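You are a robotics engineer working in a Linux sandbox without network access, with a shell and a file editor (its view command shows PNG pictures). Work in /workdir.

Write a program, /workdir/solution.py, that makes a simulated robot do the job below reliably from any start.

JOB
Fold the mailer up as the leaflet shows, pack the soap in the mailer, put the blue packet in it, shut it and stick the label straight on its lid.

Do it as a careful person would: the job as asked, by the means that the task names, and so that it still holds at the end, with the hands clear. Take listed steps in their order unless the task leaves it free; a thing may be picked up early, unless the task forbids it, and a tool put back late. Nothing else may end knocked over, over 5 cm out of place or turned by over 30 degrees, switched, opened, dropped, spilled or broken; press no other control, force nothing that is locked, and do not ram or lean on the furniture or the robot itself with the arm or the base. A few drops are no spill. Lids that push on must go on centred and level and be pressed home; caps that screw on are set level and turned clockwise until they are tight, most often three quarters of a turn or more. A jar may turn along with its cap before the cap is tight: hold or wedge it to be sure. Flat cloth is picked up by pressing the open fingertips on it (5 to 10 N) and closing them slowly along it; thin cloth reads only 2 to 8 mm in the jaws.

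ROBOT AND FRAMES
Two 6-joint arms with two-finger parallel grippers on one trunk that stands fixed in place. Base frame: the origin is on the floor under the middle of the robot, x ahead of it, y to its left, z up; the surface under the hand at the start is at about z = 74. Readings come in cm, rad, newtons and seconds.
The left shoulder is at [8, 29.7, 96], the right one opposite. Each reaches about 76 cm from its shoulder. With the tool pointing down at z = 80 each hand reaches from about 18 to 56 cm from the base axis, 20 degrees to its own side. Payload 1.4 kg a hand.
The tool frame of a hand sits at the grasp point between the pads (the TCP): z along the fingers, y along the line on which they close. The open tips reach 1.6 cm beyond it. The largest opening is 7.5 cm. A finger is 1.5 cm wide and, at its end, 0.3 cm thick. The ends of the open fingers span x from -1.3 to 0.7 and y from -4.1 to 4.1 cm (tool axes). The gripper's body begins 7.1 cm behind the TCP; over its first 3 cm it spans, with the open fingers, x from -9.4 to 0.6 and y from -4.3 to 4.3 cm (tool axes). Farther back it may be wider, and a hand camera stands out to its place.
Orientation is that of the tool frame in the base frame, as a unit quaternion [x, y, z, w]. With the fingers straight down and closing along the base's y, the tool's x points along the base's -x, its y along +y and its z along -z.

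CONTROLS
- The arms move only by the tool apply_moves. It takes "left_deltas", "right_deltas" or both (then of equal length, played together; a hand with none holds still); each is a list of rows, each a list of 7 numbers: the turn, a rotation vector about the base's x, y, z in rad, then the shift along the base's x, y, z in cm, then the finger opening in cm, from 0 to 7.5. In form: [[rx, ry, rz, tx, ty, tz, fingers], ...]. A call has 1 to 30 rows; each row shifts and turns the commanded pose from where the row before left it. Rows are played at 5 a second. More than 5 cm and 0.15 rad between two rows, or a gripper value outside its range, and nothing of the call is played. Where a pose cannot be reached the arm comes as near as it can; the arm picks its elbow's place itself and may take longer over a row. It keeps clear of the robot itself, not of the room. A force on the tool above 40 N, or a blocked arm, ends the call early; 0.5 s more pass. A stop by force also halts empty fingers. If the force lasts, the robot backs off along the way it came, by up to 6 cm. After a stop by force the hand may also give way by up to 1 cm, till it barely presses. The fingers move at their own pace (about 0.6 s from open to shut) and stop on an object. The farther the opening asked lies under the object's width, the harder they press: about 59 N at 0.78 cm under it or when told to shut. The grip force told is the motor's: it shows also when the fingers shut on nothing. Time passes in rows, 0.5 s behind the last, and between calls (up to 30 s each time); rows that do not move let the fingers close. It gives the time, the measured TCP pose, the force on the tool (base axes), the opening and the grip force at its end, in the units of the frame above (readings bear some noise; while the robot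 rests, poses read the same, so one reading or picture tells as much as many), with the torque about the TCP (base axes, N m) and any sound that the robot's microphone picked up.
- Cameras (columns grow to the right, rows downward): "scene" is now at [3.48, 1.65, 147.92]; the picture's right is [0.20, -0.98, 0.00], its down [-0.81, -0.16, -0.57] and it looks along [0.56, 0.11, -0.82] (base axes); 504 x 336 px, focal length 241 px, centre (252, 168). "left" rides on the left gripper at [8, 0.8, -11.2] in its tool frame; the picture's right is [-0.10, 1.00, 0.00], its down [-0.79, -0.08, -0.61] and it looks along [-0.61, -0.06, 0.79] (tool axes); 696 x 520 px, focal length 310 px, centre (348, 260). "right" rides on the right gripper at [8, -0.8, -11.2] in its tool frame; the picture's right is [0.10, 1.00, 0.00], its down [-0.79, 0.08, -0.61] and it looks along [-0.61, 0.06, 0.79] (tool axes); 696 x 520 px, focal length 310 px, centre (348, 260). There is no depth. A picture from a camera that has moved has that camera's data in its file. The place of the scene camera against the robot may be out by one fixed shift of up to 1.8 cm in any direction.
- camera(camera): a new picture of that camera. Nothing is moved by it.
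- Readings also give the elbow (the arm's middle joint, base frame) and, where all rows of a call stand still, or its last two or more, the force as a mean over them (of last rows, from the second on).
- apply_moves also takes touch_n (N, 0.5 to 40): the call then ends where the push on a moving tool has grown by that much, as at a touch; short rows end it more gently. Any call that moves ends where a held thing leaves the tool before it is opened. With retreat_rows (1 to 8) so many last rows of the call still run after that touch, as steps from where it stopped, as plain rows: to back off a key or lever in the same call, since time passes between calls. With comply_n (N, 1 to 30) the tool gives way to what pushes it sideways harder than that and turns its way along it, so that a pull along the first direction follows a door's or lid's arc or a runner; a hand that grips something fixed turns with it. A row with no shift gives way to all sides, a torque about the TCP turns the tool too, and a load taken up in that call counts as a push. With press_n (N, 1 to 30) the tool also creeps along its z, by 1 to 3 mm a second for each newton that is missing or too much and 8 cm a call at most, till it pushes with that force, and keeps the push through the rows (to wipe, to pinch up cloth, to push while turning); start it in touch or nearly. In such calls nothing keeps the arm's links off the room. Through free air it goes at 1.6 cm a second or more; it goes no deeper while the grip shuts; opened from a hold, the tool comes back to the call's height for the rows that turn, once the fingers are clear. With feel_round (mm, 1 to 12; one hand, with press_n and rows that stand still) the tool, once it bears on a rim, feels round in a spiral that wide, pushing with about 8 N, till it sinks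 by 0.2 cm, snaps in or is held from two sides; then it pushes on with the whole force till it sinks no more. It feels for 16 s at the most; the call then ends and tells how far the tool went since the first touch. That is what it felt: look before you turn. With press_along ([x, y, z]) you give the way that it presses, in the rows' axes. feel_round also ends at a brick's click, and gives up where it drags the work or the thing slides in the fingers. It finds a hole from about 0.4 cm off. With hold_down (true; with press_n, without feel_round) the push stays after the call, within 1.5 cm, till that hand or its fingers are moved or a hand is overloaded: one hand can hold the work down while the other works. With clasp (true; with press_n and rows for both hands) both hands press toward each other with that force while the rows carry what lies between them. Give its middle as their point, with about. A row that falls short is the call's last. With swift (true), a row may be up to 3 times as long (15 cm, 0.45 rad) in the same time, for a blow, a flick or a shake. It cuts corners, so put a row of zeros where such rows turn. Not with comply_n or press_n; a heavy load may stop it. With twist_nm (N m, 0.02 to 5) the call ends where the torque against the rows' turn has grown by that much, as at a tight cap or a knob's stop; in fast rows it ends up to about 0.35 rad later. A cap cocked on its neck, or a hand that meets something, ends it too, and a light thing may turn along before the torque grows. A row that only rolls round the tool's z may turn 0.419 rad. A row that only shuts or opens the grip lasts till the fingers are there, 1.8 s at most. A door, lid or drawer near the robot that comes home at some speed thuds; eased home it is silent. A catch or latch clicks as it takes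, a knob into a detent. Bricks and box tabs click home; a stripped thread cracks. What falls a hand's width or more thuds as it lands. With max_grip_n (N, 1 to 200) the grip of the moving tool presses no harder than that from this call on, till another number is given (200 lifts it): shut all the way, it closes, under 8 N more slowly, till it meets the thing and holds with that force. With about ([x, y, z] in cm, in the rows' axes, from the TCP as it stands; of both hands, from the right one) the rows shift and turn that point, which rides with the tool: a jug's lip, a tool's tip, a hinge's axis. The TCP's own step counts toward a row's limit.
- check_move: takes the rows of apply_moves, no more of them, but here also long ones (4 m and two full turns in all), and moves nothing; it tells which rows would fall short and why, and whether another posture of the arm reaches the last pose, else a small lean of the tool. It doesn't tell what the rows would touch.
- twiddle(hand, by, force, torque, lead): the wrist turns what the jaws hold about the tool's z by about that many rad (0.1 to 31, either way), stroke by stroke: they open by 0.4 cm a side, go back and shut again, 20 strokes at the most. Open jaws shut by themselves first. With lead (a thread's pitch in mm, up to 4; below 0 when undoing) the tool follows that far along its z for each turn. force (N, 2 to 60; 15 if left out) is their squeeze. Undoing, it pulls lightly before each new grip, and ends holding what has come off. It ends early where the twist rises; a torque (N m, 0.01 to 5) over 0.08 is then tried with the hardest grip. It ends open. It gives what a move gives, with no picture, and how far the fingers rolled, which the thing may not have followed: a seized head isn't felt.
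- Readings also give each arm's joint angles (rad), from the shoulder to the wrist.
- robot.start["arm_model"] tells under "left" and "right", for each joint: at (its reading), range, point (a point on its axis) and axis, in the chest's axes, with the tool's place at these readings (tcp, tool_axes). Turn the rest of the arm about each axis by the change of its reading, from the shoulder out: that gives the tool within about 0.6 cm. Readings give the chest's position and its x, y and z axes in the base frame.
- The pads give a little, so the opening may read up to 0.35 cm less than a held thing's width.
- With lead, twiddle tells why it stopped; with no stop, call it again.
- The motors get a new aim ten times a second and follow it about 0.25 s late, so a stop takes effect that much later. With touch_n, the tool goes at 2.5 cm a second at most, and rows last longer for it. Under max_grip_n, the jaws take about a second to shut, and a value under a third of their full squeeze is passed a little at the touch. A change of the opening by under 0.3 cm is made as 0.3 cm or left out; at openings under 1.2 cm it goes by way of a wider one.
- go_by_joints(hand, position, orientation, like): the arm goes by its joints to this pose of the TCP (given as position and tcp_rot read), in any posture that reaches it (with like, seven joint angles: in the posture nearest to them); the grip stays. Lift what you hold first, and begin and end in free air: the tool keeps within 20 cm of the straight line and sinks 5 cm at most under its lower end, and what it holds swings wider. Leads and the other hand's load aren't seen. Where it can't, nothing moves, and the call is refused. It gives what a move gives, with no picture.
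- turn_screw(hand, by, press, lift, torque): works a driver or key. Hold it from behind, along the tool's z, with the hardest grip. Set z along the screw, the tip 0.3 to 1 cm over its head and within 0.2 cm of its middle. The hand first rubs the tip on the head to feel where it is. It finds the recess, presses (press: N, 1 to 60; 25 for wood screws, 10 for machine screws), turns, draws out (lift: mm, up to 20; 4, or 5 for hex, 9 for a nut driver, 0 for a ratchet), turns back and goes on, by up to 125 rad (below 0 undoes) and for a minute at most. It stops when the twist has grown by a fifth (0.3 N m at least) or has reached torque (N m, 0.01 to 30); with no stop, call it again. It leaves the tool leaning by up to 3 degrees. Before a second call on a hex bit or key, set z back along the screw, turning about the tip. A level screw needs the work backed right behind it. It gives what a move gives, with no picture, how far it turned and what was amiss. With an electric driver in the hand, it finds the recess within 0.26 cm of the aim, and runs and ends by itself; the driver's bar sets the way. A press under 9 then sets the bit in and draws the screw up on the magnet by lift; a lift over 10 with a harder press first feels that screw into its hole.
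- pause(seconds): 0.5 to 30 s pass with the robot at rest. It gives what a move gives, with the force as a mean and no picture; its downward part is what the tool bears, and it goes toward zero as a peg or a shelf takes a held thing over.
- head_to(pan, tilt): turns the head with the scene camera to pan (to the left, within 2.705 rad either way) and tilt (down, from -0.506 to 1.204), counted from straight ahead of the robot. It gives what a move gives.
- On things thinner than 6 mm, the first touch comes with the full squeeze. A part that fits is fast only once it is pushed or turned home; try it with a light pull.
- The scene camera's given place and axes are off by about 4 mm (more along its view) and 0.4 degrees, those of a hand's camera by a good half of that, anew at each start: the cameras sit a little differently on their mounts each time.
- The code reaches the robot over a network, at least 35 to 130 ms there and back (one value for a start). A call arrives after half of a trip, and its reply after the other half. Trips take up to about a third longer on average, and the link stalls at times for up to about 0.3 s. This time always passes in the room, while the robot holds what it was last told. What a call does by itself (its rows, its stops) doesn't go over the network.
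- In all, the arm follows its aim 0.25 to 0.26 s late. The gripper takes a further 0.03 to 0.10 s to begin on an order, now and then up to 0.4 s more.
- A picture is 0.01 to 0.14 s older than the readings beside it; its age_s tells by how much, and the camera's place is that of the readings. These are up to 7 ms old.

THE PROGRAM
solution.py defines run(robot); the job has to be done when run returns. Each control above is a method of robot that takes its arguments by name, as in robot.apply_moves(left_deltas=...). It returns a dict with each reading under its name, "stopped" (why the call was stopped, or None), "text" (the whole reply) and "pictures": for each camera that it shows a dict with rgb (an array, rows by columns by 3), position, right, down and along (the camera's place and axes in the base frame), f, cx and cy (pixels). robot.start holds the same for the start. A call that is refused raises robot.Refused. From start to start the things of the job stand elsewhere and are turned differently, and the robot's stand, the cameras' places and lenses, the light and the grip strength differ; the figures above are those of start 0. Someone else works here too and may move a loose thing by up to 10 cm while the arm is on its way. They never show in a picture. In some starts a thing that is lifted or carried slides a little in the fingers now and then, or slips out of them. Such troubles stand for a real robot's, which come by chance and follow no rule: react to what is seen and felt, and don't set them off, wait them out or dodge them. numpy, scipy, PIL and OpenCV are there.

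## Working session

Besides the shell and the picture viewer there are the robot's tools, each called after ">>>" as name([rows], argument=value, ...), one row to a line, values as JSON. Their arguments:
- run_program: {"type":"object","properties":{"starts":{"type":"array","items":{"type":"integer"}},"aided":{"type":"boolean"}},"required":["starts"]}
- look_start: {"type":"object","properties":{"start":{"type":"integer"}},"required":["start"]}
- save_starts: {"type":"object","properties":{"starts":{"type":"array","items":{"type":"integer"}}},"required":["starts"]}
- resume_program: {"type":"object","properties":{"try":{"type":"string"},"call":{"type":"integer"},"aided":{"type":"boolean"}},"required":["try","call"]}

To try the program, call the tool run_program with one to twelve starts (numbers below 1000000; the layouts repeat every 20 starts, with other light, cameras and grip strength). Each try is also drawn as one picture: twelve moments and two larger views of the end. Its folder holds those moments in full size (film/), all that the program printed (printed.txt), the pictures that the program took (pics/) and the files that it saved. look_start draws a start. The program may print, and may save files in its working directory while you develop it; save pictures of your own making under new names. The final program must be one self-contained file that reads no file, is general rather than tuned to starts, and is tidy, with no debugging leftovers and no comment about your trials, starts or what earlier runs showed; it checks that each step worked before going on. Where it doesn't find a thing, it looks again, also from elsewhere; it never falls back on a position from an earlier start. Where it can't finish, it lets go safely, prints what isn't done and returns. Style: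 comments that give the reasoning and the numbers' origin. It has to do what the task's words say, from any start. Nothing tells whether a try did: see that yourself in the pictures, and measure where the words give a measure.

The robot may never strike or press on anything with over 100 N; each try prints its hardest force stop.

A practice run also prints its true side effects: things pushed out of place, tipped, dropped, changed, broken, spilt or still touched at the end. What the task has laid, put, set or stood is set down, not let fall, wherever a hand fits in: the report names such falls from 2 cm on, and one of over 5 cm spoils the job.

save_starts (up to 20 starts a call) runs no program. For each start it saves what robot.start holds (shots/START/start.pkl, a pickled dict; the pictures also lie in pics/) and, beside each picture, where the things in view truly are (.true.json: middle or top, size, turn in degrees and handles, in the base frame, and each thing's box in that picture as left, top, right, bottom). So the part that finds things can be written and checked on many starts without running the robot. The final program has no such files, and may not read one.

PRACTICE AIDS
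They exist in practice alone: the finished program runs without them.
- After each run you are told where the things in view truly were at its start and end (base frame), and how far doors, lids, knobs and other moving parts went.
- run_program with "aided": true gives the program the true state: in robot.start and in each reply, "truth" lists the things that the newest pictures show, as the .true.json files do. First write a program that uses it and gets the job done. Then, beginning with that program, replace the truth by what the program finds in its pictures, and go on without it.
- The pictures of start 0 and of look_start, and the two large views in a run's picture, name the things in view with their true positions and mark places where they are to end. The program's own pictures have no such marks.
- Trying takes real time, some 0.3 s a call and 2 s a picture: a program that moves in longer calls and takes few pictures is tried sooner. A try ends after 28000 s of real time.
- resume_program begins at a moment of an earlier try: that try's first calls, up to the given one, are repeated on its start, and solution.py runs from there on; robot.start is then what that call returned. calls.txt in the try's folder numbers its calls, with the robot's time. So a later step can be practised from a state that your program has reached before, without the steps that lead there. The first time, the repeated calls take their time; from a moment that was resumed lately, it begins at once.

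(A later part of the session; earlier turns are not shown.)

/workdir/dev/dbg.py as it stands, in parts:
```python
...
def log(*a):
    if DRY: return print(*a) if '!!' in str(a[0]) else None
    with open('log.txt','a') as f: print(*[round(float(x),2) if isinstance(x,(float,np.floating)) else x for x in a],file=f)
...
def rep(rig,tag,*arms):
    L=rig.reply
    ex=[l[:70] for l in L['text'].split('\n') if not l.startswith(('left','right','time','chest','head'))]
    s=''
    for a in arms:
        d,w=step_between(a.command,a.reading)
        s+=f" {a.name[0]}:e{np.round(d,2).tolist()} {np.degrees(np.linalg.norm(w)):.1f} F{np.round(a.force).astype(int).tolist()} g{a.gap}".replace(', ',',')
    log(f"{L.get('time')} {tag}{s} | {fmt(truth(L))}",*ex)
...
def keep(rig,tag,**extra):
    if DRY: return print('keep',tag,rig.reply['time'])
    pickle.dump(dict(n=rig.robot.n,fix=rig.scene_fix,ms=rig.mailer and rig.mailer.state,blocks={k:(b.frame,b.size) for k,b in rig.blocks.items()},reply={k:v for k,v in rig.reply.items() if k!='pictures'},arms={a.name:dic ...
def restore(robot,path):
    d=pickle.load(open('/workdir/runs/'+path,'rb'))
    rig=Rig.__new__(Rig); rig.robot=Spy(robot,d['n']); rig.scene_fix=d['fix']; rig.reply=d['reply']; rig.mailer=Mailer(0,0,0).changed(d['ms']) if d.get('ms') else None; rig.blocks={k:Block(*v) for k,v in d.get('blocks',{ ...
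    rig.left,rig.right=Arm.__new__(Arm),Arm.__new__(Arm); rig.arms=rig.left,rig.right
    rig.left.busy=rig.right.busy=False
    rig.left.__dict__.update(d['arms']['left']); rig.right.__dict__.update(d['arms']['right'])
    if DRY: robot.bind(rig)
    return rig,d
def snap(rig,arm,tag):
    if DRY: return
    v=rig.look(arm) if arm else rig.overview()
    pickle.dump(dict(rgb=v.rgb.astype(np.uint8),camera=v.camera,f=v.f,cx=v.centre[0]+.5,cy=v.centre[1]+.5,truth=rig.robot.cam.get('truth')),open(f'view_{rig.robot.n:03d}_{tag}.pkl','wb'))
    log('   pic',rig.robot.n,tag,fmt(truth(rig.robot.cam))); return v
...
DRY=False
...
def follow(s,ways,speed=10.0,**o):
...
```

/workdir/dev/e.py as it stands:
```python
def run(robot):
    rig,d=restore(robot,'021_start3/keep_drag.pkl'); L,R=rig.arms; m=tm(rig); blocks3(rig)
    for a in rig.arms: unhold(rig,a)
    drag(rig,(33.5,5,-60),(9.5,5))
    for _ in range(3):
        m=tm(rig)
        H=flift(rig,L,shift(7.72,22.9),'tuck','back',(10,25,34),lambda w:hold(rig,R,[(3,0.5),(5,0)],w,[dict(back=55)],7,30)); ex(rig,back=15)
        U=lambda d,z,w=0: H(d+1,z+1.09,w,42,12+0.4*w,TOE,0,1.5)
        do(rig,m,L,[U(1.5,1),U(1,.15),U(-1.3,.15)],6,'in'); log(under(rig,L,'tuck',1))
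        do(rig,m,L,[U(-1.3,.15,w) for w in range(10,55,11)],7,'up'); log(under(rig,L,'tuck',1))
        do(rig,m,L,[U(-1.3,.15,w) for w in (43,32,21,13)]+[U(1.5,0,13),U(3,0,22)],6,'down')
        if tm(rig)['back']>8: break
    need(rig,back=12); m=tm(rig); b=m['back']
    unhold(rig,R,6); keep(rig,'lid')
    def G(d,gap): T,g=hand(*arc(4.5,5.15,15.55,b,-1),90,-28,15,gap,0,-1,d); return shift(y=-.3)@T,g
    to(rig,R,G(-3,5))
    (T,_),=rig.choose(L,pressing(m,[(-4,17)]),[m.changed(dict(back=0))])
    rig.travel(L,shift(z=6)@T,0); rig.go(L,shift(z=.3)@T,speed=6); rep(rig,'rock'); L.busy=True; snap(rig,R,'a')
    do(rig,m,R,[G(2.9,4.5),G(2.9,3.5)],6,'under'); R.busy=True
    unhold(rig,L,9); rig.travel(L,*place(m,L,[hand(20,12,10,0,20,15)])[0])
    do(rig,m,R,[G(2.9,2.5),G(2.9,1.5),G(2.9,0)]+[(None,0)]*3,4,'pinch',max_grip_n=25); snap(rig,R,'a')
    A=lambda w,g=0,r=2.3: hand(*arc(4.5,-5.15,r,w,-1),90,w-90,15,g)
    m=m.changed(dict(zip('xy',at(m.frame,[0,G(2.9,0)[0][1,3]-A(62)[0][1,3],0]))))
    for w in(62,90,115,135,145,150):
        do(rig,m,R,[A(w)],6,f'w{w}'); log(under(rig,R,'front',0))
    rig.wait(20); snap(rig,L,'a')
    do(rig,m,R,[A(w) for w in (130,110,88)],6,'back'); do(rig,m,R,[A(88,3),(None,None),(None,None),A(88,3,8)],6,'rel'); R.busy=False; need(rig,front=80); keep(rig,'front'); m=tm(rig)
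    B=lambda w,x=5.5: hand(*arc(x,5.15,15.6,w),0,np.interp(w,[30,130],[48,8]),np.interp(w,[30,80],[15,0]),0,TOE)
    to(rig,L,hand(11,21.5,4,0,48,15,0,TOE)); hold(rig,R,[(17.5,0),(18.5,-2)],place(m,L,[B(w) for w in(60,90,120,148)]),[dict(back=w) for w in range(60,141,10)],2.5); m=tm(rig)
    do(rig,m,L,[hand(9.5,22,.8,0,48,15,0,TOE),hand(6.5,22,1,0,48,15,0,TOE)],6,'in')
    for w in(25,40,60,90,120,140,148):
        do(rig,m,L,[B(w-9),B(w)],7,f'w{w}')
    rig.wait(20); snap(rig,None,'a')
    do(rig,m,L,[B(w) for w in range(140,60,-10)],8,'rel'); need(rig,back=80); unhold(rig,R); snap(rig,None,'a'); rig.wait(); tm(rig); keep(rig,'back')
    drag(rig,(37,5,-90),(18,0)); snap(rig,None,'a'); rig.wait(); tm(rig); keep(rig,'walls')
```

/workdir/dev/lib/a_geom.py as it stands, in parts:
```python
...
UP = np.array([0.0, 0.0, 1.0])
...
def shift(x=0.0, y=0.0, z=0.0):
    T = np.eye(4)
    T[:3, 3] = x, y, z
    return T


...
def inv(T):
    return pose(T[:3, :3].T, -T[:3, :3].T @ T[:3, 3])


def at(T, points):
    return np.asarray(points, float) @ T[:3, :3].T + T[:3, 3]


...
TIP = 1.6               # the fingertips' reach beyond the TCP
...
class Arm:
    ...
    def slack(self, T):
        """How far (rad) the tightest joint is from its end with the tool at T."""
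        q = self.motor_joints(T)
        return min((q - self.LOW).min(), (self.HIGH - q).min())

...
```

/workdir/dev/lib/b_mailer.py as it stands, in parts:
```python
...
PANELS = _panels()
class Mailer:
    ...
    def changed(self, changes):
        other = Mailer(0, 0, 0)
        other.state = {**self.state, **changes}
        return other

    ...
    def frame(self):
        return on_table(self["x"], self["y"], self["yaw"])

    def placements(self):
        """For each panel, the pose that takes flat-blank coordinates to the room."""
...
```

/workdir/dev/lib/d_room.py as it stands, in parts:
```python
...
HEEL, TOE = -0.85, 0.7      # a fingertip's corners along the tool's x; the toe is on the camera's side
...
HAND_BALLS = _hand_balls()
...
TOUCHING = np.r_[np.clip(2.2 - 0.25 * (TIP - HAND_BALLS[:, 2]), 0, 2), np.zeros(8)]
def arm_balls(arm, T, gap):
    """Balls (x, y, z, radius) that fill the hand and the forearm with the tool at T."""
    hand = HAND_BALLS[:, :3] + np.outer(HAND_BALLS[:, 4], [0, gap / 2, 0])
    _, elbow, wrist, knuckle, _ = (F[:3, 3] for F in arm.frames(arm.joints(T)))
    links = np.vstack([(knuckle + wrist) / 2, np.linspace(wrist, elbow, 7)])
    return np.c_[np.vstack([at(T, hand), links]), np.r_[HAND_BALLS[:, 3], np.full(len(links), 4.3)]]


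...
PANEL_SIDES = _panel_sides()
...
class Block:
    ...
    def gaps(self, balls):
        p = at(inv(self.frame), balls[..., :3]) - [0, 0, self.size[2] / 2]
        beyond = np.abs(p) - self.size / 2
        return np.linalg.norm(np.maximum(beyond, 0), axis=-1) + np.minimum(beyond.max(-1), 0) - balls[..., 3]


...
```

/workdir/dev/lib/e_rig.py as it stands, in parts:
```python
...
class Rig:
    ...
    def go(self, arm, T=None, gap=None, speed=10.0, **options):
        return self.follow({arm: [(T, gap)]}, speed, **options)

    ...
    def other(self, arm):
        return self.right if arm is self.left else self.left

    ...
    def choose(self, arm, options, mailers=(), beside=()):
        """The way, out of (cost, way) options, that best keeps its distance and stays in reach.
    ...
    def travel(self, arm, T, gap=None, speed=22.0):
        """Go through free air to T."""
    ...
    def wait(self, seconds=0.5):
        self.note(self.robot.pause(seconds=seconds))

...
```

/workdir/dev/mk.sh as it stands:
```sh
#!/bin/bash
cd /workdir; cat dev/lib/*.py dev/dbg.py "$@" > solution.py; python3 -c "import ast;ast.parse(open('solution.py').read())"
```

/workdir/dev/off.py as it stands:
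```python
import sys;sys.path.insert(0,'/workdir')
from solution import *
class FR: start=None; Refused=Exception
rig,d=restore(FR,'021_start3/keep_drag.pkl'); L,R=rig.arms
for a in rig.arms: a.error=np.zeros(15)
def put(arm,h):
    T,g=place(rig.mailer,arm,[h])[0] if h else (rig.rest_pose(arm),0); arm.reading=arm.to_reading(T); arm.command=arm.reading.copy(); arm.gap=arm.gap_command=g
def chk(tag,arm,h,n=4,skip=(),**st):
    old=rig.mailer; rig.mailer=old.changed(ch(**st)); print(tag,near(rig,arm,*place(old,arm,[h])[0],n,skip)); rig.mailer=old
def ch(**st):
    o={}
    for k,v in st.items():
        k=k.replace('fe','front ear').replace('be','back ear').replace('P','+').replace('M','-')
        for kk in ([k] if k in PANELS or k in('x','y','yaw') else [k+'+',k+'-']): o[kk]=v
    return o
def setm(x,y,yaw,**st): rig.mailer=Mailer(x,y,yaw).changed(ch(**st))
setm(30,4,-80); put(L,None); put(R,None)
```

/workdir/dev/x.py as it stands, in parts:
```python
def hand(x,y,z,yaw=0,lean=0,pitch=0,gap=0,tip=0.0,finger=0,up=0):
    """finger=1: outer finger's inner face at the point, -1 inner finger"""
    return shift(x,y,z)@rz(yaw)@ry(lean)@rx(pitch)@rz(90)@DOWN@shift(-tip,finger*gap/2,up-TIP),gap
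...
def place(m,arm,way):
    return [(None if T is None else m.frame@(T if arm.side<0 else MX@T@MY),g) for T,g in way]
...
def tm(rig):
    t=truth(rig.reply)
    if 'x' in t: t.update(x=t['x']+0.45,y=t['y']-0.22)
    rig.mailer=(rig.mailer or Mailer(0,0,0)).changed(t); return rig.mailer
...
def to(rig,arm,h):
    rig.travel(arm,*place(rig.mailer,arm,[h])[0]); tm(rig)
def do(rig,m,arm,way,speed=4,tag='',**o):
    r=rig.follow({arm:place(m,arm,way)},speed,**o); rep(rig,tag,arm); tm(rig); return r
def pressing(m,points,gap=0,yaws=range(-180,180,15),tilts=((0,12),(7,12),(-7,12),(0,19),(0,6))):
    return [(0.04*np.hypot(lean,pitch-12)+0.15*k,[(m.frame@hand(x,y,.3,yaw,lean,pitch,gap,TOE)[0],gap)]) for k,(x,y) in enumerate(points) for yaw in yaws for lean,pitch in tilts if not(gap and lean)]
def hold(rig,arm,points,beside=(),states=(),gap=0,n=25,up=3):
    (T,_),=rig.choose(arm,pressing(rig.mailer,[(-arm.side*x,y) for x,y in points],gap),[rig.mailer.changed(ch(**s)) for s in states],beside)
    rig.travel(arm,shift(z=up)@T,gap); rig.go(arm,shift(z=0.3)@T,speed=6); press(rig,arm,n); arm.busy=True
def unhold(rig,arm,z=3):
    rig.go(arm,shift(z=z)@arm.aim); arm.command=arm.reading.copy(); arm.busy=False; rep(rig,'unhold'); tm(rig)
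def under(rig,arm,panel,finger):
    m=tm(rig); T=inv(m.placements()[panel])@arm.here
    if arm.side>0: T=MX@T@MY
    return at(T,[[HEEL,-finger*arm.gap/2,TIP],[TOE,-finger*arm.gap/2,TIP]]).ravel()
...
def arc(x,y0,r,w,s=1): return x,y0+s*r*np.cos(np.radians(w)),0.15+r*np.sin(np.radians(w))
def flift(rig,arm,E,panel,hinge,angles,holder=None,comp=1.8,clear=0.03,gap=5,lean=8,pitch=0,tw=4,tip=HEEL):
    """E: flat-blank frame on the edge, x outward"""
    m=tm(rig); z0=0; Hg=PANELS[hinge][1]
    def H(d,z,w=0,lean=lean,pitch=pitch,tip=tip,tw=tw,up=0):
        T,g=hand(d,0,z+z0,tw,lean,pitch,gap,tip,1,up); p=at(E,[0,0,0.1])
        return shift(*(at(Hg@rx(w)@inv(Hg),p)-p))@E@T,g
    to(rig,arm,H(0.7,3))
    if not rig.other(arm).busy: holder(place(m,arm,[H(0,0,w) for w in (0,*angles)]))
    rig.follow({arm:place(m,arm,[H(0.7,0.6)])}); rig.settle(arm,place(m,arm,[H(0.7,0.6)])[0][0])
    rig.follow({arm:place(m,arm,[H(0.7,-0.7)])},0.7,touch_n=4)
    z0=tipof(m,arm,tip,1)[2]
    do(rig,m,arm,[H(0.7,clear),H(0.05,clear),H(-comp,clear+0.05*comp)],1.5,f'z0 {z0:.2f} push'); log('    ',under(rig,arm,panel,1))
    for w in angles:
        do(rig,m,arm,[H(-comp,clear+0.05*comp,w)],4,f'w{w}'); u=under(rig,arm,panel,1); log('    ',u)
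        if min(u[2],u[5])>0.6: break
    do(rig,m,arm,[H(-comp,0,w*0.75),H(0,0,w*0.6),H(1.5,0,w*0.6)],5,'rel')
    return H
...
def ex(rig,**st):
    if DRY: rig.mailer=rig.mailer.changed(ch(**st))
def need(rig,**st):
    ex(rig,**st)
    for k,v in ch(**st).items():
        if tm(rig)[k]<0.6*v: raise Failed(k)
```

```bash
cd /workdir; python3 - <<'EOF'
p='/workdir/dev/e.py'; s=open(p).read()
s=s.replace("arc(4.5,5.15,15.55,b,-1),90,-28,15","arc(6,5.15,15.55,b,-1),90,-20,15").replace("arc(4.5,-5.15","arc(6,-5.15").replace("A(62)","A(70)").replace("in(62,","in(70,")
s=s.replace("range(10,55,11)","range(10,71,10)").replace("(43,32,21,13)]+[U(1.5,0,13),U(3,0,22)]","(58,46,34,22)]+[U(1.5,0,22),U(3,0,28)]").replace("ex(rig,back=15)","ex(rig,back=24)").replace("dict(back=55)","dict(back=65)").replace("G(-3,5)","G(-2,5)").replace("shift(z=6)@T,0); rig.go(L","shift(z=8)@T,0); rig.go(L")
s=s.replace("for w in(25,40,60,90","for w in(30,45,60,90").replace("hand(9.5,22,.8,0,48,15,0,TOE),hand(6.5,22,1,0,48,15,0,TOE)","hand(9.5,22,2,0,48,15,0,TOE),hand(5.5,22,2,0,48,15,0,TOE)")
open(p,'w').write(s)
p='/workdir/dev/x.py'; s=open(p).read()
s=s.replace("[H(0,0,w) for w in (0,*angles)]","[H(0,0,w) for w in (0,*angles)]+[H(0,0,w,42,12+.4*w) for w in (30,50,70)]")
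open(p,'w').write(s)
EOF
dev/dry
```

```text
keep lid 56
   !! right trunk -0.2 run:do(rig,m,R,[G(2.9,2.5),G(2.9,1.5),G(2.9,
   !! right slack -5.7 run:do(rig,m,R,[A(w)],6,f'w{w}'); log(under(
   !! right slack -8.3 run:do(rig,m,R,[A(w)],6,f'w{w}'); log(under(
   !! right slack -9.6 run:do(rig,m,R,[A(w)],6,f'w{w}'); log(under(
   !! right slack -2.5 run:do(rig,m,R,[A(w) for w in (130,110,88)],
keep front 116
keep back 167
keep walls 188
```

```bash
cd /workdir; python3 - <<'EOF'
p='/workdir/dev/e.py'; s=open(p).read()
a=s.index("    for w in(70,"); b=s.index("    B=lambda")
s=s[:a]+'''    m0=tm(rig); m=m.changed(dict(zip('xy',at(m.frame,[0,1.5,0]))))
    do(rig,m,R,[A(70),A(88)],6,'up'); log(under(rig,R,'front',0),m['x'],m['y']); ex(rig,front=88)
    A=lambda w: hand(*arc(6,-5.15,np.interp(w,[90,125],[2.3,4.0]),w,-1),90,-5,np.interp(w,[90,120],[15,22]),np.interp(w,[90,105],[2.5,4]),0,-1)
    hold(rig,L,[(2,1),(4,1),(6,1),(7.5,3)],place(m,R,[A(w) for w in(90,110,148)])); m=tm(rig)
    for w in(100,115,130,140,148):
        do(rig,m,R,[A(w-7),A(w)],4,f'w{w}')
    rig.wait(20); snap(rig,L,'a')
    do(rig,m,R,[A(w) for w in range(140,60,-10)]+[(shift(z=5)@A(70)[0],3)],6,'rel'); R.busy=False; need(rig,front=80); unhold(rig,L,7); keep(rig,'front'); m=tm(rig)
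'''+s[b:]
s=s.replace("unhold(rig,L,9); rig.travel(L,*place(m,L,[hand(20,12,10,0,20,15)])[0])","unhold(rig,L,9)").replace("[G(2.9,2.5),G(2.9,1.5),G(2.9,0)]+[(None,0)]*3","[(None,0)]*6").replace("G(2.9,0)[0]","G(2.9,3.5)[0]")
open(p,'w').write(s)
EOF
dev/dry
```

```text
keep lid 56
keep front 113
keep back 166
keep walls 187
```

>>> resume_program(try="021_start3", call=76, aided=true)

```text
start 3: the program ran to its end; ended at 353 s after 76 calls; force stops 0; side effects: none; picture: runs/030_start3/film.png
truly, at the start (base frame, cm): mailer middle [37.1, 0.1, 74.1], turned -84.0 degrees; soap middle [57.1, 25.3, 74.9], turned -99.0 degrees; mailer inside top [37.5, 0.1, 74.3], turned -84.0 degrees; blue packet middle [35.8, 36.7, 74.8], turned -66.0 degrees; label middle [54.3, -26.1, 81.5], turned -86.0 degrees; mailer right front ear middle [30.6, -11.9, 74.1], turned to -0.0 degrees (shut 90.0, open 0.0); mailer right outer wall middle [38.3, -11.8, 74.1], turned to -0.0 degrees (shut 90.0, open 0.0); mailer front wall middle [29.3, -0.7, 74.1], turned to 0.0 degrees (shut 90.0, open 0.0); mailer right wall top middle [38.7, -14.8, 74.1], turned to -0.0 degrees (shut 90.0, open 0.0); mailer right inner wall middle [39.0, -17.7, 74.1], turned to 0.0 degrees (shut 90.0, open 0.0); mailer right back ear middle [45.9, -10.2, 74.1], turned to 0.0 degrees (shut 90.0, open 0.0); mailer left inner wall middle [35.2, 17.9, 74.1], turned to -0.0 degrees (shut 90.0, open 0.0); mailer back wall middle [44.8, 0.9, 74.1], turned to -0.0 degrees (shut 90.0, open 0.0); mailer left wall top middle [35.5, 15.0, 74.1], turned to -0.0 degrees (shut 90.0, open 0.0); mailer left outer wall middle [35.8, 12.0, 74.1], turned to -0.0 degrees (shut 90.0, open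 0.0); mailer left front ear middle [28.3, 10.4, 74.1], turned to -0.0 degrees (shut 90.0, open 0.0)
truly, at the end (base frame, cm): mailer middle [36.5, 5.2, 74.2], turned -85.0 degrees; soap middle [57.1, 25.3, 74.9], turned -99.0 degrees; mailer inside top [36.9, 5.3, 74.3], turned -85.0 degrees; blue packet middle [35.8, 36.7, 74.8], turned -66.0 degrees; label middle [54.3, -26.1, 81.5], turned -86.0 degrees; mailer right inner wall middle [38.1, -12.6, 74.1], turned to 0.0 degrees (shut 90.0, open 0.0); mailer left inner wall middle [34.9, 23.1, 74.2], turned to 0.0 degrees (shut 90.0, open 0.0); mailer left wall top middle [35.2, 20.2, 74.2], turned to -0.0 degrees (shut 90.0, open 0.0); mailer right wall top middle [37.8, -9.7, 74.2], turned to -0.0 degrees (shut 90.0, open 0.0); mailer left outer wall middle [35.5, 17.2, 74.2], turned to 0.0 degrees (shut 90.0, open 0.0); mailer right outer wall middle [37.5, -6.7, 74.2], turned to 0.0 degrees (shut 90.0, open 0.0); mailer left back ear middle [41.2, 16.9, 76.6], turned to -1.2 degrees (shut 90.0, open 0.0); mailer right back ear middle [43.2, -5.4, 76.6], turned to -1.2 degrees (shut 90.0, open 0.0); mailer left front ear middle [28.9, 15.8, 76.1], turned to 0.0 degrees (shut 90.0, open 0.0); mailer right front ear middle [30.8, -6.5, 76.1], turned to 0.1 degrees (shut 90.0, open 0.0); mailer left lid wing middle [42.8, 15.9, 84.3], turned to 0.0 degrees (shut 90.0, open 0.0)
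truly, parts that move: mailer right front ear turns from 90 (shut) to 0 (open) degrees: -0 at the start, -0 to 0.1 on the way, 0.1 at the end; mailer right outer wall turns from 90 (shut) to 0 (open) degrees: -0 at the start, -0 to 2.7 on the way, 0 at the end; mailer front wall turns from 90 (shut) to 0 (open) degrees: 0 at the start, 0 to 91.5 on the way, 52.8 at the end; mailer right wall top turns from 90 (shut) to 0 (open) degrees: -0 at the start, -0.2 to 2.1 on the way, -0 at the end; mailer right inner wall turns from 90 (shut) to 0 (open) degrees: 0 at the start, 0 to 1.8 on the way, 0 at the end; mailer right back ear turns from 90 (shut) to 0 (open) degrees: 0 at the start, -5.8 to 0 on the way, -1.2 at the end; mailer left inner wall turns from 90 (shut) to 0 (open) degrees: -0 at the start, -0.1 to 0.1 on the way, 0 at the end; mailer back wall turns from 90 (shut) to 0 (open) degrees: -0 at the start, -0 to 113.3 on the way, 81.4 at the end
```

```bash
cd /workdir; cp dev/e.py dev/e_walls.py; dev/lg | tail -n +13 
```

```text
     [ 7.55 22.85  0.16  7.66 21.61  1.08]
196.2 rel l:e[-0.11,0.01,-0.17] 0.4 F[2,0,0] g4.97 | x=32.5 y=4.8 yaw=-63.8 back=4 lid=-1 tuck=1
199.7 in l:e[-0.1,-0.0,-0.11] 0.5 F[-1,0,0] g4.97 | x=32.5 y=4.8 yaw=-63.8 back=5 lid=-1 tuck=1
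[ 7.12 24.39 -1.11  6.88 22.86 -1.23]
204.6 up l:e[-0.03,0.51,-0.43] 1.8 F[2,1,-1] g4.97 | x=32.5 y=4.8 yaw=-63.8 back=60 lid=12 tuck=2
[ 8.11 24.26 -1.16  7.43 23.18 -0.27]
209.7 down l:e[-0.09,-0.17,-0.19] 0.2 F[2,0,-1] g4.97 | x=32.5 y=4.8 yaw=-63.8 back=25 lid=1 tuck=1
211.1 unhold | x=32.5 y=4.8 yaw=-63.7 back=25 lid=1 tuck=1
KEEP lid call 100
222.1 rock | x=33.0 y=5.1 yaw=-64.0 back=24 tilt=25 tuck=1 z=2.1
   pic 104 a x=33.0 y=5.1 yaw=-64.0 back=24 tilt=25 tuck=1 z=2.1
224.7 under r:e[-0.1,0.21,0.26] 0.7 F[0,0,1] g3.51 | x=33.4 y=5.3 yaw=-63.0 back=24 tilt=24 tuck=1 z=2.1
226.3 unhold | x=33.4 y=5.3 yaw=-63.0 back=24 tilt=24 tuck=1 z=2.1
230.6 pinch r:e[0.73,0.79,0.64] 2.3 F[0,1,2] g0.28 | x=33.2 y=5.3 yaw=-64.0 back=22 front=53 side+=1 tilt=13 tuck=1 z=1.1
   pic 108 a x=33.2 y=5.3 yaw=-64.0 back=22 front=53 side+=1 tilt=13 tuck=1 z=1.1
233.2 up r:e[0.81,0.91,0.75] 2.4 F[-2,1,9] g0.28 | x=34.7 y=5.6 yaw=-63.0 back=22 front=84 side+=1 tuck=1
[ 4.31 -8.5   0.02  5.81 -8.09 -0.  ] 33.69 4.95
240.9 press l:e[-0.09,0.17,-0.5] 0.8 F[-2,0,26] g0.0 | x=34.7 y=5.6 yaw=-63.0 back=22 front=84 side+=1
243.1 w100 r:e[-1.0,-0.38,0.05] 3.0 F[-3,-1,-1] g3.52 | x=35.0 y=5.6 yaw=-61.8 back=22 front=78 side+=1
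244.3 w115 r:e[-1.06,-0.59,-0.07] 3.0 F[-2,-2,0] g4.03 | x=35.5 y=5.6 yaw=-58.7 back=22 front=80
245.4 w130 r:e[-1.23,-0.7,0.03] 3.6 F[-2,-2,1] g4.04 | x=35.7 y=5.6 yaw=-57.4 back=22 front=87
246.4 w140 r:e[-1.39,-0.69,0.19] 3.9 F[-3,-3,2] g4.04 | x=35.8 y=5.6 yaw=-57.3 back=22 front=90
247.6 w148 r:e[-1.62,-0.8,0.22] 4.7 F[-4,-2,2] g4.04 | x=35.8 y=5.6 yaw=-57.2 back=22 front=92
   pic 119 a x=35.9 y=5.6 yaw=-56.9 back=22 front=92
271.6 rel r:e[-0.14,0.11,0.12] 0.5 F[-1,-1,-1] g3.02 | x=35.9 y=5.6 yaw=-56.4 back=22 front=53
273.1 unhold | x=35.9 y=5.6 yaw=-56.4 back=22 front=53
KEEP front call 121
287.4 press r:e[-0.16,-0.04,-0.57] 0.3 F[0,0,26] g2.62 | x=35.9 y=5.6 yaw=-56.4 back=22 tuck=1
289.5 in l:e[-0.1,-0.09,0.02] 0.3 F[0,1,0] g0.0 | x=35.9 y=5.6 yaw=-56.4 back=22 tuck=1
291.3 w30 l:e[-0.09,0.02,-0.13] 0.2 F[2,2,-1] g0.0 | x=36.0 y=5.6 yaw=-56.0 back=33 inner+=1 lid=2 rim+=1 side+=3 tilt=5 tuck=1 z=0.9
292.8 w45 l:e[0.11,0.01,-0.03] 0.7 F[0,0,-1] g0.0 | x=36.0 y=5.6 yaw=-56.0 back=43 inner+=2 lid=4 rim+=2 side+=3 tilt=6 tuck=1 z=1.4
294.2 w60 l:e[0.23,0.18,-0.05] 0.9 F[2,0,-1] g0.0 | x=36.0 y=5.6 yaw=-56.0 back=54 inner+=2 lid=7 rim+=2 side+=2 tilt=6 tuck=1 z=1.4
296.1 w90 l:e[0.22,0.24,-0.11] 1.1 F[2,1,0] g0.0 | x=36.0 y=5.6 yaw=-56.0 back=83 be+=-1 inner+=1 lid=9 rim+=2 side+=3 tilt=6 tuck=1 z=1.2
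298.1 w120 l:e[0.31,-0.06,0.04] 1.1 F[0,1,1] g0.0 | x=35.9 y=5.6 yaw=-56.4 back=113 be+=-1 front=53 lid=9 tuck=1
299.8 w140 l:e[0.28,-0.0,0.13] 0.9 F[0,1,1] g0.0 | x=35.9 y=5.6 yaw=-56.2 be+=-1 front=53 lid=9 tuck=1
301.1 w148 l:e[0.32,-0.11,0.16] 1.2 F[2,0,2] g0.0 | x=35.9 y=5.6 yaw=-56.2 be+=-3 front=53 lid=15 tuck=1
   pic 136 a x=35.9 y=5.6 yaw=-56.2 be+=-6 front=53 lid=14 tuck=1
325.7 rel l:e[-0.05,-0.03,0.16] 0.3 F[0,-1,-1] g0.0 | x=35.9 y=5.6 yaw=-56.3 back=81 be+=-1 be-=-1 lid=4 tuck=1
326.8 unhold | x=35.9 y=5.6 yaw=-56.3 back=81 be+=-1 be-=-1 lid=4 tuck=1
   pic 139 a x=35.9 y=5.6 yaw=-56.3 back=81 be+=-1 be-=-1 lid=4 tuck=1
KEEP back call 140
343.5 dragged | x=36.8 y=5.6 yaw=-81.9 be+=-1 be-=-1
351.9 dragged | x=36.5 y=5.2 yaw=-85.0 be+=-1 be-=-1
   pic 151 a x=36.5 y=5.2 yaw=-85.0 be+=-1 be-=-1
KEEP walls call 152
```

```bash
cd /workdir
cd dev; python3 - <<'EOF'
from off import *
for yaw in(-90,-100):
 for yc in(-5,5,16):
  setm(34,yc,yaw,back=24)
  for x,p in((5,25),(5,35),(5,42)):
    chk(f'{yaw} {yc} x{x} p{p}',R,hand(*arc(x,-5.15,2.3,148,-1),90,58,p,0),2,('front',),front=148)
EOF
```

```text
-90 -5 x5 p25 slack -0.12 floor:0.7@1,0 table:1.0@1,0
-90 -5 x5 p35 slack 0.00 floor:0.7@1,0 fe+:0.7@-0,5
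-90 -5 x5 p42 slack 0.09 fe+:0.3@-0,5 floor:0.7@1,0
-90 5 x5 p25 slack -0.29 floor:0.7@1,0 table:1.0@1,0
-90 5 x5 p35 slack 0.05 floor:0.7@1,0 fe+:0.7@-0,5
-90 5 x5 p42 slack 0.26 fe+:0.3@-0,5 floor:0.7@1,0
-90 16 x5 p25 slack -0.55 floor:0.7@1,0 table:1.0@1,0
-90 16 x5 p35 slack -0.22 floor:0.7@1,0 fe+:0.7@-0,5
-90 16 x5 p42 slack 0.37 fe+:0.3@-0,5 floor:0.7@1,0
-100 -5 x5 p25 slack 0.11 floor:0.7@1,0 table:1.0@1,0
-100 -5 x5 p35 slack 0.27 floor:0.7@1,0 fe+:0.7@-0,5
-100 -5 x5 p42 slack 0.40 fe+:0.3@-0,5 floor:0.7@1,0
-100 5 x5 p25 slack 0.16 floor:0.7@1,0 table:1.0@1,0
-100 5 x5 p35 slack 0.45 floor:0.7@1,0 fe+:0.7@-0,5
-100 5 x5 p42 slack 0.38 fe+:0.3@-0,5 floor:0.7@1,0
-100 16 x5 p25 slack -0.19 floor:0.7@1,0 table:1.0@1,0
-100 16 x5 p35 slack 0.41 floor:0.7@1,0 fe+:0.7@-0,5
-100 16 x5 p42 slack 0.38 fe+:0.3@-0,5 floor:0.7@1,0
```

```bash
cd /workdir; cat >> dev/x.py <<'EOF'
def pushing(m,arm,panel,u,v,yaw,lean,pitch,beyond=0.0):
    """shut fingers touching the outer face of a panel, tip over flat point (u,v) (right-hand numbers)"""
    P=m.placements()[panel]
    T=place(m,arm,[hand(0,0,0,yaw,lean,pitch)])[0][0]
    T=shift(*(at(P,[-arm.side*u,v,0])-at(T,[0,0,TIP])))@T
    p=at(inv(P)@T,HAND_BALLS[:,:3]); n,o=PANEL_SIDES[panel]
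    over=((p[:,:2]@n.T-o).max(1)<0.5*HAND_BALLS[:,3])&(HAND_BALLS[:,4]!=0)
    return shift(*(P[:3,2]*(beyond-np.max((p[:,2]+HAND_BALLS[:,3])[over],initial=0))))@T,0
EOF
dev/mk.sh dev/x.py; cd dev; python3 - <<'EOF'
from off import *
import itertools
setm(36,6,-90,back=81,front=81)
for panel,v in(('front ear+',-7.2),('back ear+',7.2)):
  for w in(-10,45,90,143):
    m=rig.mailer.changed({panel:w}); res=[]
    for o in itertools.product(range(-30,150,15),range(-30,50,10),(10,20,30,38)):
        T,g=pushing(m,R,panel,12.3,v,*o); G=rig.gaps(R,arm_balls(R,T,g),m); G.pop(panel)
        c=min(min((x+TOUCHING*(k in PANELS or k=='table')).min() for k,x in G.items()),10*R.slack(T)-1,1.6)
        res.append((round(c-0.01*np.hypot(o[1],o[2]-12),2),o))
    print(panel,w,[(float(a),b) for a,b in sorted(res)[::-1][:9]])
EOF
```

```text
front ear+ -10 [(1.58, (135, 0, 10)), (1.58, (120, 0, 10)), (1.58, (105, 0, 10)), (1.58, (90, 0, 10)), (1.58, (60, 0, 10)), (1.52, (135, 0, 20)), (1.52, (120, 0, 20)), (1.52, (105, 0, 20)), (1.52, (90, 0, 20))]
front ear+ 45 [(1.58, (135, 0, 10)), (1.58, (120, 0, 10)), (1.58, (105, 0, 10)), (1.58, (90, 0, 10)), (1.58, (75, 0, 10)), (1.58, (60, 0, 10)), (1.58, (45, 0, 10)), (1.58, (30, 0, 10)), (1.58, (-30, 0, 10))]
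front ear+ 90 [(1.58, (135, 0, 10)), (1.58, (120, 0, 10)), (1.58, (105, 0, 10)), (1.58, (90, 0, 10)), (1.58, (75, 0, 10)), (1.58, (60, 0, 10)), (1.54, (0, 0, 10)), (1.52, (135, 0, 20)), (1.52, (120, 0, 20))]
front ear+ 143 [(1.58, (120, 0, 10)), (1.58, (105, 0, 10)), (1.58, (90, 0, 10)), (1.58, (75, 0, 10)), (1.58, (60, 0, 10)), (1.58, (45, 0, 10)), (1.58, (0, 0, 10)), (1.52, (120, 0, 20)), (1.52, (105, 0, 20))]
back ear+ -10 [(1.2, (45, 40, 10)), (1.2, (30, 40, 10)), (1.2, (15, 40, 10)), (1.2, (0, 40, 10)), (1.19, (60, 40, 20)), (1.19, (45, 40, 20)), (1.19, (30, 40, 20)), (1.19, (15, 40, 20)), (1.19, (0, 40, 20))]
back ear+ 45 [(1.38, (105, -20, 20)), (1.38, (90, -20, 20)), (1.33, (120, -20, 30)), (1.33, (105, -20, 30)), (1.33, (90, -20, 30)), (1.33, (75, -20, 30)), (1.33, (60, -20, 30)), (1.33, (-30, 20, 30)), (1.32, (60, -10, 38))]
back ear+ 90 [(1.5, (135, -10, 10)), (1.5, (120, -10, 10)), (1.5, (105, -10, 10)), (1.5, (90, -10, 10)), (1.47, (90, -10, 20)), (1.47, (75, -10, 20)), (1.42, (0, 0, 30)), (1.4, (135, -20, 10)), (1.4, (120, -20, 10))]
back ear+ 143 [(1.4, (135, -20, 10)), (1.4, (120, -20, 10)), (1.4, (105, -20, 10)), (1.4, (90, -20, 10)), (1.4, (75, -20, 10)), (1.39, (75, -10, 30)), (1.38, (105, -20, 20)), (1.38, (90, -20, 20)), (1.38, (75, -20, 20))]
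```

```bash
cd /workdir; cat > dev/e.py <<'EOF'
def run(robot):
    rig,d=restore(robot,'030_start3/keep_lid.pkl'); L,R=rig.arms; m=tm(rig); b=m['back']
    def G(d,gap): T,g=hand(*arc(6,5.15,15.55,b,-1),90,-20,15,gap,0,-1,d); return shift(y=0.1)@T,g
    to(rig,R,G(-2,5))
    (T,_),=rig.choose(L,pressing(m,[(-4,17)]),[m.changed(dict(back=0))])
    rig.travel(L,shift(*(m.frame[:3,1]*-1.0+8*UP))@T,0); rig.go(L,shift(z=.3)@T,speed=6); rep(rig,'rock'); L.busy=True
    do(rig,m,R,[G(2.9,4.5),G(2.9,3.5)],6,'under'); R.busy=True
    unhold(rig,L,9); to(rig,L,hand(22,12,12,0,20,15))
    do(rig,m,R,[(None,0)]*4,4,'pinch',max_grip_n=25)
    A=lambda w,g=0,r=3.1,x=6,p=15: hand(*arc(x,-5.15,r,w,-1),90,w-90,p,g)
    m=m.changed(dict(zip('xy',at(m.frame,[0,1.5,0]))))
    do(rig,m,R,[A(70),A(95)],6,'up'); log(under(rig,R,'front',0))
    m=m.changed(dict(x=34.5,y=5,yaw=-99)); do(rig,m,R,[A(95),A(115),A(80)],8,'carry')
    do(rig,m,R,[A(80,4),(None,None),(None,None),A(80,4,8,4,35)],8,'rel'); ex(rig,x=34.5,y=5,yaw=-99,front=58); snap(rig,R,'a'); m=tm(rig)
    A2=lambda w,g=0,r=2.3: A(w,g,r,4,35)
    do(rig,m,R,[A2(75,4,6),A2(75,3),(None,0),(None,0),(None,0)],6,'pinch'); log(under(rig,R,'front',0))
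    for w in(100,125,140,148):
        do(rig,m,R,[A2(w-8),A2(w)],6,f'w{w}')
    rig.wait(20); snap(rig,L,'a')
    do(rig,m,R,[A2(w) for w in (130,110,88)],6,'back'); do(rig,m,R,[A2(88,3),(None,None),(None,None),A2(88,3,8)],6,'rel'); R.busy=False; need(rig,front=80); keep(rig,'front'); m=tm(rig)
    B=lambda w,x=5.5: hand(*arc(x,5.15,15.6,w),0,np.interp(w,[30,130],[48,8]),np.interp(w,[30,80],[15,0]),0,TOE)
    to(rig,L,hand(11,21.5,4,0,48,15,0,TOE)); hold(rig,R,[(17.5,0),(18.5,-2)],place(m,L,[B(w) for w in(60,90,120,148)]),[dict(back=w) for w in range(60,141,10)],2.5); m=tm(rig)
    do(rig,m,L,[hand(9.5,22,2,0,48,15,0,TOE),hand(5.5,22,2,0,48,15,0,TOE)]+[B(w) for w in range(27,148,10)],8,'over')
    rig.wait(20); snap(rig,None,'a')
    do(rig,m,L,[B(w) for w in range(140,60,-10)],8,'rel'); need(rig,back=80); unhold(rig,R); rig.wait(); tm(rig); keep(rig,'back')
    for arm,tag in((L,'-'),(R,'+')):
        ways={}
        def plan(ear):
            m=tm(rig); ws=[-25,*range(0,150,18)]; ms=[m.changed({ear+tag:w}) for w in ws]
            v=7.2 if 'back' in ear else -7.2
            starts=[(45,35,20),(60,30,25),(75,15,30),(30,40,20)] if v>0 else [(90,0,22),(60,0,22),(30,0,25),(0,0,25)]
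            ends=[(90,-20,25),(75,-15,30),(60,-15,35),(0,0,32)] if v>0 else [(90,0,22),(60,0,22),(30,0,15),(0,0,15)]
            opts=[(0.1*(i+j),[pushing(k,arm,ear+tag,12.5,v,*np.array(a)+np.clip(w/70,0,1)*(np.array(b)-a)) for k,w in zip(ms,ws)]) for i,a in enumerate(starts) for j,b in enumerate(ends)]
            return rig.choose(arm,opts,ms)
        hold(rig,rig.other(arm),[(17.5,0),(18.5,-2)],plan('back ear')+plan('front ear'),gap=4,n=20)
        for ear in('back ear','front ear'):
            way=plan(ear); rig.travel(arm,*way[0]); rep(rig,ear)
            rig.follow({arm:way[1:]},7); rep(rig,'in',arm); snap(rig,arm,'a'); rig.wait(8)
            rig.follow({arm:way[:4:-1]},8); rep(rig,'rel'); ex(rig,**{ear+tag:78}); tm(rig)
            rig.go(arm,shift(*(rig.mailer.frame[:3,:3]@[-2*arm.side,-1,5]))@arm.aim); rep(rig,'up'); tm(rig); snap(rig,arm,'a')
        unhold(rig,rig.other(arm))
    snap(rig,None,'a'); rig.wait(); tm(rig); keep(rig,'ears')
EOF
dev/dry
```

```text
keep front 67
keep back 115
   !! right trunk -0.7 run:rig.go(arm,shift(*(rig.mailer.frame[:3,:
   !! right trunk -0.3 run:way=plan(ear); rig.travel(arm,*way[0]); 
keep ears 201
```

```bash
cd /workdir; sed -i 's/\[-2\*arm.side,-1,5\]/[-2*arm.side,-1 if "back" in ear else 1,5]/' dev/e.py; dev/dry; cp dev/e.py dev/e_ears.py
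```

```text
keep front 67
keep back 115
   !! right trunk -0.7 run:rig.go(arm,shift(*(rig.mailer.frame[:3,:
   !! right trunk -0.3 run:way=plan(ear); rig.travel(arm,*way[0]); 
keep ears 201
```

>>> resume_program(try="030_start3", call=100, aided=true)

```text
start 3: the program crashed; ended at 286 s after 20 calls; force stops 0; side effects: none; picture: runs/031_start3/film.png
truly, at the start (base frame, cm): mailer middle [37.1, 0.1, 74.1], turned -84.0 degrees; soap middle [57.1, 25.3, 74.9], turned -99.0 degrees; mailer inside top [37.5, 0.1, 74.3], turned -84.0 degrees; blue packet middle [35.8, 36.7, 74.8], turned -66.0 degrees; label middle [54.3, -26.1, 81.5], turned -86.0 degrees; mailer right front ear middle [30.6, -11.9, 74.1], turned to -0.0 degrees (shut 90.0, open 0.0); mailer right outer wall middle [38.3, -11.8, 74.1], turned to -0.0 degrees (shut 90.0, open 0.0); mailer front wall middle [29.3, -0.7, 74.1], turned to 0.0 degrees (shut 90.0, open 0.0); mailer right wall top middle [38.7, -14.8, 74.1], turned to -0.0 degrees (shut 90.0, open 0.0); mailer right inner wall middle [39.0, -17.7, 74.1], turned to 0.0 degrees (shut 90.0, open 0.0); mailer right back ear middle [45.9, -10.2, 74.1], turned to 0.0 degrees (shut 90.0, open 0.0); mailer left inner wall middle [35.2, 17.9, 74.1], turned to -0.0 degrees (shut 90.0, open 0.0); mailer back wall middle [44.8, 0.9, 74.1], turned to -0.0 degrees (shut 90.0, open 0.0); mailer left wall top middle [35.5, 15.0, 74.1], turned to -0.0 degrees (shut 90.0, open 0.0); mailer left outer wall middle [35.8, 12.0, 74.1], turned to -0.0 degrees (shut 90.0, open 0.0); mailer left front ear middle [28.3, 10.4, 74.1], turned to -0.0 degrees (shut 90.0, open 0.0)
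truly, at the end (base frame, cm): mailer middle [32.6, 4.9, 74.2], turned -64.0 degrees; soap middle [57.1, 25.3, 74.9], turned -99.0 degrees; mailer inside top [33.0, 5.1, 74.3], turned -64.0 degrees; blue packet middle [35.8, 36.7, 74.8], turned -66.0 degrees; label middle [54.3, -26.1, 81.5], turned -86.0 degrees; mailer front wall middle [25.6, 1.4, 74.2], turned to 0.0 degrees (shut 90.0, open 0.0); mailer right outer wall middle [37.9, -5.9, 74.2], turned to 0.0 degrees (shut 90.0, open 0.0); mailer right front ear middle [30.7, -8.6, 74.2], turned to 0.0 degrees (shut 90.0, open 0.0); mailer back wall middle [39.5, 8.3, 75.0], turned to 17.8 degrees (shut 90.0, open 0.0); mailer right back ear middle [44.3, -1.8, 74.9], turned to 0.0 degrees (shut 90.0, open 0.0); mailer left lid wing middle [41.6, 20.6, 77.3], turned to 0.0 degrees (shut 90.0, open 0.0); mailer right inner wall middle [40.5, -11.2, 74.2], turned to 0.0 degrees (shut 90.0, open 0.0); mailer left back ear middle [34.4, 18.3, 74.9], turned to 0.0 degrees (shut 90.0, open 0.0); mailer left inner wall middle [24.7, 20.9, 74.2], turned to -0.0 degrees (shut 90.0, open 0.0); mailer lid middle [46.0, 11.5, 77.2], turned to -0.8 degrees (shut 90.0, open 0.0); mailer left outer wall middle [27.3, 15.6, 74.2], turned to 0.0 degrees (shut 90.0, open 0.0)
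truly, parts that move: mailer right front ear turns from 90 (shut) to 0 (open) degrees: -0 at the start, -0 to -0 on the way, 0 at the end; mailer right outer wall turns from 90 (shut) to 0 (open) degrees: -0 at the start, -0 to -0 on the way, 0 at the end; mailer front wall turns from 90 (shut) to 0 (open) degrees: 0 at the start, 0 to 0 on the way, 0 at the end; mailer right wall top turns from 90 (shut) to 0 (open) degrees: -0 at the start, -0 to -0 on the way, 0 at the end; mailer right inner wall turns from 90 (shut) to 0 (open) degrees: 0 at the start, 0 to 0 on the way, 0 at the end; mailer right back ear turns from 90 (shut) to 0 (open) degrees: 0 at the start, 0 to 0 on the way, 0 at the end; mailer left inner wall turns from 90 (shut) to 0 (open) degrees: -0 at the start, -0 to -0 on the way, -0 at the end; mailer back wall turns from 90 (shut) to 0 (open) degrees: -0 at the start, -0 to 59.7 on the way, 17.8 at the end
Traceback (most recent call last):
  File "solution.py", line 1023, in run
    do(rig,m,R,[A2(w) for w in (130,110,88)],6,'back'); do(rig,m,R,[A2(88,3),(None,None),(None,None),A2(88,3,8)],6,'rel'); R.busy=False; need(rig,front=80); keep(rig,'front'); m=tm(rig)
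                                                                                                                                         ~~~~^^^^^^^^^^^^^^
  File "solution.py", line 995, in need
    if tm(rig)[k]<0.6*v: raise Failed(k)
                         ^^^^^^^^^^^^^^^
<run_path>.Failed: front
```

```bash
cd /workdir; dev/lg | grep -v pic
```

```text
runs/031_start3
221.9 rock | x=33.0 y=5.1 yaw=-64.0 back=24 tilt=24 tuck=1 z=2.1
224.3 under r:e[0.03,0.32,0.27] 0.8 F[1,-1,0] g3.51 | x=32.8 y=5.0 yaw=-64.0 back=17 lid=-1 tilt=15 tuck=1 z=1.4
226.0 unhold | x=32.8 y=5.0 yaw=-64.0 back=17 lid=-1 tilt=15 tuck=1 z=1.4
235.8 pinch r:e[-0.05,0.19,0.22] 0.4 F[-1,0,0] g0.0 | x=32.8 y=5.0 yaw=-64.0 back=17 tilt=17 z=1.6
238.2 up r:e[-0.0,0.11,0.32] 0.2 F[-1,-1,0] g0.0 | x=32.6 y=4.9 yaw=-63.7 back=18
[ 5.11 -3.43  3.77  6.61 -3.46  3.37]
243.1 carry r:e[-0.02,0.18,0.31] 0.7 F[2,2,0] g0.0 | x=32.6 y=4.9 yaw=-63.7 back=18
245.5 rel r:e[0.01,0.19,0.29] 0.4 F[1,2,-1] g4.0 | x=32.6 y=4.9 yaw=-63.7 back=18
251.2 pinch r:e[-0.01,0.05,0.17] 0.4 F[0,0,0] g0.0 | x=32.6 y=4.9 yaw=-63.7 back=18
[ 3.26 -5.86  3.    4.53 -5.63  2.14]
253.4 w100 r:e[-0.04,0.14,0.28] 0.4 F[-2,-2,2] g0.0 | x=32.6 y=4.9 yaw=-63.7 back=18
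   !! right slack -0.1 run:do(rig,m,R,[A2(w-8),A2(w)],6,f'w{w}')
255.8 w125 r:e[-0.18,0.08,0.15] 0.5 F[-2,-2,-1] g0.0 | x=32.6 y=4.9 yaw=-63.7 back=18
   !! right slack -6.7 run:do(rig,m,R,[A2(w-8),A2(w)],6,f'w{w}')
256.6 w140 r:e[1.41,1.29,0.43] 15.3 F[-1,0,0] g0.0 | x=32.6 y=4.9 yaw=-63.7 back=18
   !! right slack -8.9 run:do(rig,m,R,[A2(w-8),A2(w)],6,f'w{w}')
257.9 w148 r:e[2.96,2.43,0.29] 21.0 F[-1,0,0] g0.0 | x=32.6 y=4.9 yaw=-63.7 back=18
   !! right slack -2.2 run:do(rig,m,R,[A2(w) for w in (130,110,88)]
283.0 back r:e[2.83,2.4,0.26] 20.7 F[1,0,0] g0.0 | x=32.6 y=4.9 yaw=-63.5 back=18 lid=-1
285.4 rel r:e[2.84,2.39,0.28] 20.7 F[0,1,-1] g3.0 | x=32.6 y=4.9 yaw=-63.6 back=18 lid=-1
  File "solution.py", line 1023, in run
    do(rig,m,R,[A2(w) for w in (130,110,88)],6,'back'); do(rig,m,R,[A2(88,3),(None,None),(None,None),A2(88,3,8)],6,'rel'); R.busy=False; need(rig,front=80); keep(rig,'front'); m=tm(rig)
                                                                                                                                         ~~~~^^^^^^^^^^^^^^
  File "solution.py", line 995, in need
    if tm(rig)[k]<0.6*v: raise Failed(k)
                         ^^^^^^^^^^^^^^^
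<run_path>.Failed: front
```

```bash
cd /workdir; python3 - <<'EOF'
p='/workdir/dev/e.py'; s=open(p).read()
s=s.replace("def G(d,gap): T,g=hand(*arc(6,5.15,15.55,b,-1),90,-20,15,gap,0,-1,d); return shift(y=0.1)@T,g","def G(d,gap,out=0,lean=-20): T,g=hand(*arc(6,5.15,15.55,b,-1),90,lean,15,gap,0,-1,d); return shift(y=-out)@T,g")
s=s.replace("G(-2,5)","G(-2,4,1.2,-10)").replace("[G(2.9,4.5),G(2.9,3.5)]","[G(0.8,4,1.2,-10),G(2.7,3.8,0.2)]")
s=s.replace("max_grip_n=25)\n","max_grip_n=25); assert DRY or R.gap>0.15\n").replace('-1 if "back" in ear else 1','-1 if "back" in ear else 2')
open(p,'w').write(s)
EOF
dev/dry; cp dev/e.py dev/e_ears.py
```

```text
keep front 67
keep back 115
   !! right trunk -0.7 run:rig.go(arm,shift(*(rig.mailer.frame[:3,:
   !! right trunk -0.3 run:way=plan(ear); rig.travel(arm,*way[0]); 
keep ears 201
```

>>> resume_program(try="030_start3", call=100, aided=true)

```text
start 3: the program ran to its end; ended at 439 s after 72 calls; force stops 0; side effects: none; picture: runs/032_start3/film.png
truly, at the start (base frame, cm): mailer middle [37.1, 0.1, 74.1], turned -84.0 degrees; soap middle [57.1, 25.3, 74.9], turned -99.0 degrees; mailer inside top [37.5, 0.1, 74.3], turned -84.0 degrees; blue packet middle [35.8, 36.7, 74.8], turned -66.0 degrees; label middle [54.3, -26.1, 81.5], turned -86.0 degrees; mailer right front ear middle [30.6, -11.9, 74.1], turned to -0.0 degrees (shut 90.0, open 0.0); mailer right outer wall middle [38.3, -11.8, 74.1], turned to -0.0 degrees (shut 90.0, open 0.0); mailer front wall middle [29.3, -0.7, 74.1], turned to 0.0 degrees (shut 90.0, open 0.0); mailer right wall top middle [38.7, -14.8, 74.1], turned to -0.0 degrees (shut 90.0, open 0.0); mailer right inner wall middle [39.0, -17.7, 74.1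], turned to 0.0 degrees (shut 90.0, open 0.0); mailer right back ear middle [45.9, -10.2, 74.1], turned to 0.0 degrees (shut 90.0, open 0.0); mailer left inner wall middle [35.2, 17.9, 74.1], turned to -0.0 degrees (shut 90.0, open 0.0); mailer back wall middle [44.8, 0.9, 74.1], turned to -0.0 degrees (shut 90.0, open 0.0); mailer left wall top middle [35.5, 15.0, 74.1], turned to -0.0 degrees (shut 90.0, open 0.0); mailer left outer wall middle [35.8, 12.0, 74.1], turned to -0.0 degrees (shut 90.0, open 0.0); mailer left front ear middle [28.3, 10.4, 74.1], turned to -0.0 degrees (shut 90.0, open 0.0)
truly, at the end (base frame, cm): mailer middle [37.9, 4.3, 74.2], turned -101.0 degrees; soap middle [57.1, 25.3, 74.9], turned -99.0 degrees; mailer inside top [38.3, 4.2, 74.3], turned -101.0 degrees; blue packet middle [35.8, 36.7, 74.8], turned -66.0 degrees; label middle [54.3, -26.1, 81.5], turned -86.0 degrees; mailer left inner wall middle [41.2, 21.9, 74.1], turned to 0.2 degrees (shut 90.0, open 0.0); mailer left wall top middle [40.7, 19.0, 74.2], turned to -0.2 degrees (shut 90.0, open 0.0); mailer left outer wall middle [40.1, 16.1, 74.2], turned to 0.0 degrees (shut 90.0, open 0.0); mailer right front ear middle [32.5, -4.0, 77.2], turned to 85.4 degrees (shut 90.0, open 0.0); mailer right lid wing middle [41.8, -5.4, 84.6], turned to 70.2 degrees (shut 90.0, open 0.0); mailer left back ear middle [45.5, 14.3, 76.6], turned to 2.3 degrees (shut 90.0, open 0.0); mailer left front ear middle [35.9, 14.0, 77.2], turned to 85.4 degrees (shut 90.0, open 0.0); mailer right wall top middle [35.1, -10.4, 74.2], turned to -0.3 degrees (shut 90.0, open 0.0); mailer right outer wall middle [35.7, -7.5, 74.2], turned to 0.1 degrees (shut 90.0, open 0.0); mailer right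 back ear middle [41.1, -7.7, 76.7], turned to 8.5 degrees (shut 90.0, open 0.0); mailer right inner wall middle [34.6, -13.3, 74.2], turned to 0.4 degrees (shut 90.0, open 0.0)
truly, parts that move: mailer right front ear turns from 90 (shut) to 0 (open) degrees: -0 at the start, -5.5 to 144.1 on the way, 85.4 at the end; mailer right outer wall turns from 90 (shut) to 0 (open) degrees: -0 at the start, -0.3 to 4.2 on the way, 0.1 at the end; mailer front wall turns from 90 (shut) to 0 (open) degrees: 0 at the start, 0 to 128.5 on the way, 73 at the end; mailer right wall top turns from 90 (shut) to 0 (open) degrees: -0 at the start, -0.4 to 0.7 on the way, -0.3 at the end; mailer right inner wall turns from 90 (shut) to 0 (open) degrees: 0 at the start, 0 to 0.5 on the way, 0.4 at the end; mailer right back ear turns from 90 (shut) to 0 (open) degrees: 0 at the start, -5 to 8.5 on the way, 8.5 at the end; mailer left inner wall turns from 90 (shut) to 0 (open) degrees: -0 at the start, -0 to 0.6 on the way, 0.2 at the end; mailer back wall turns from 90 (shut) to 0 (open) degrees: -0 at the start, -0 to 138 on the way, 77.4 at the end
```

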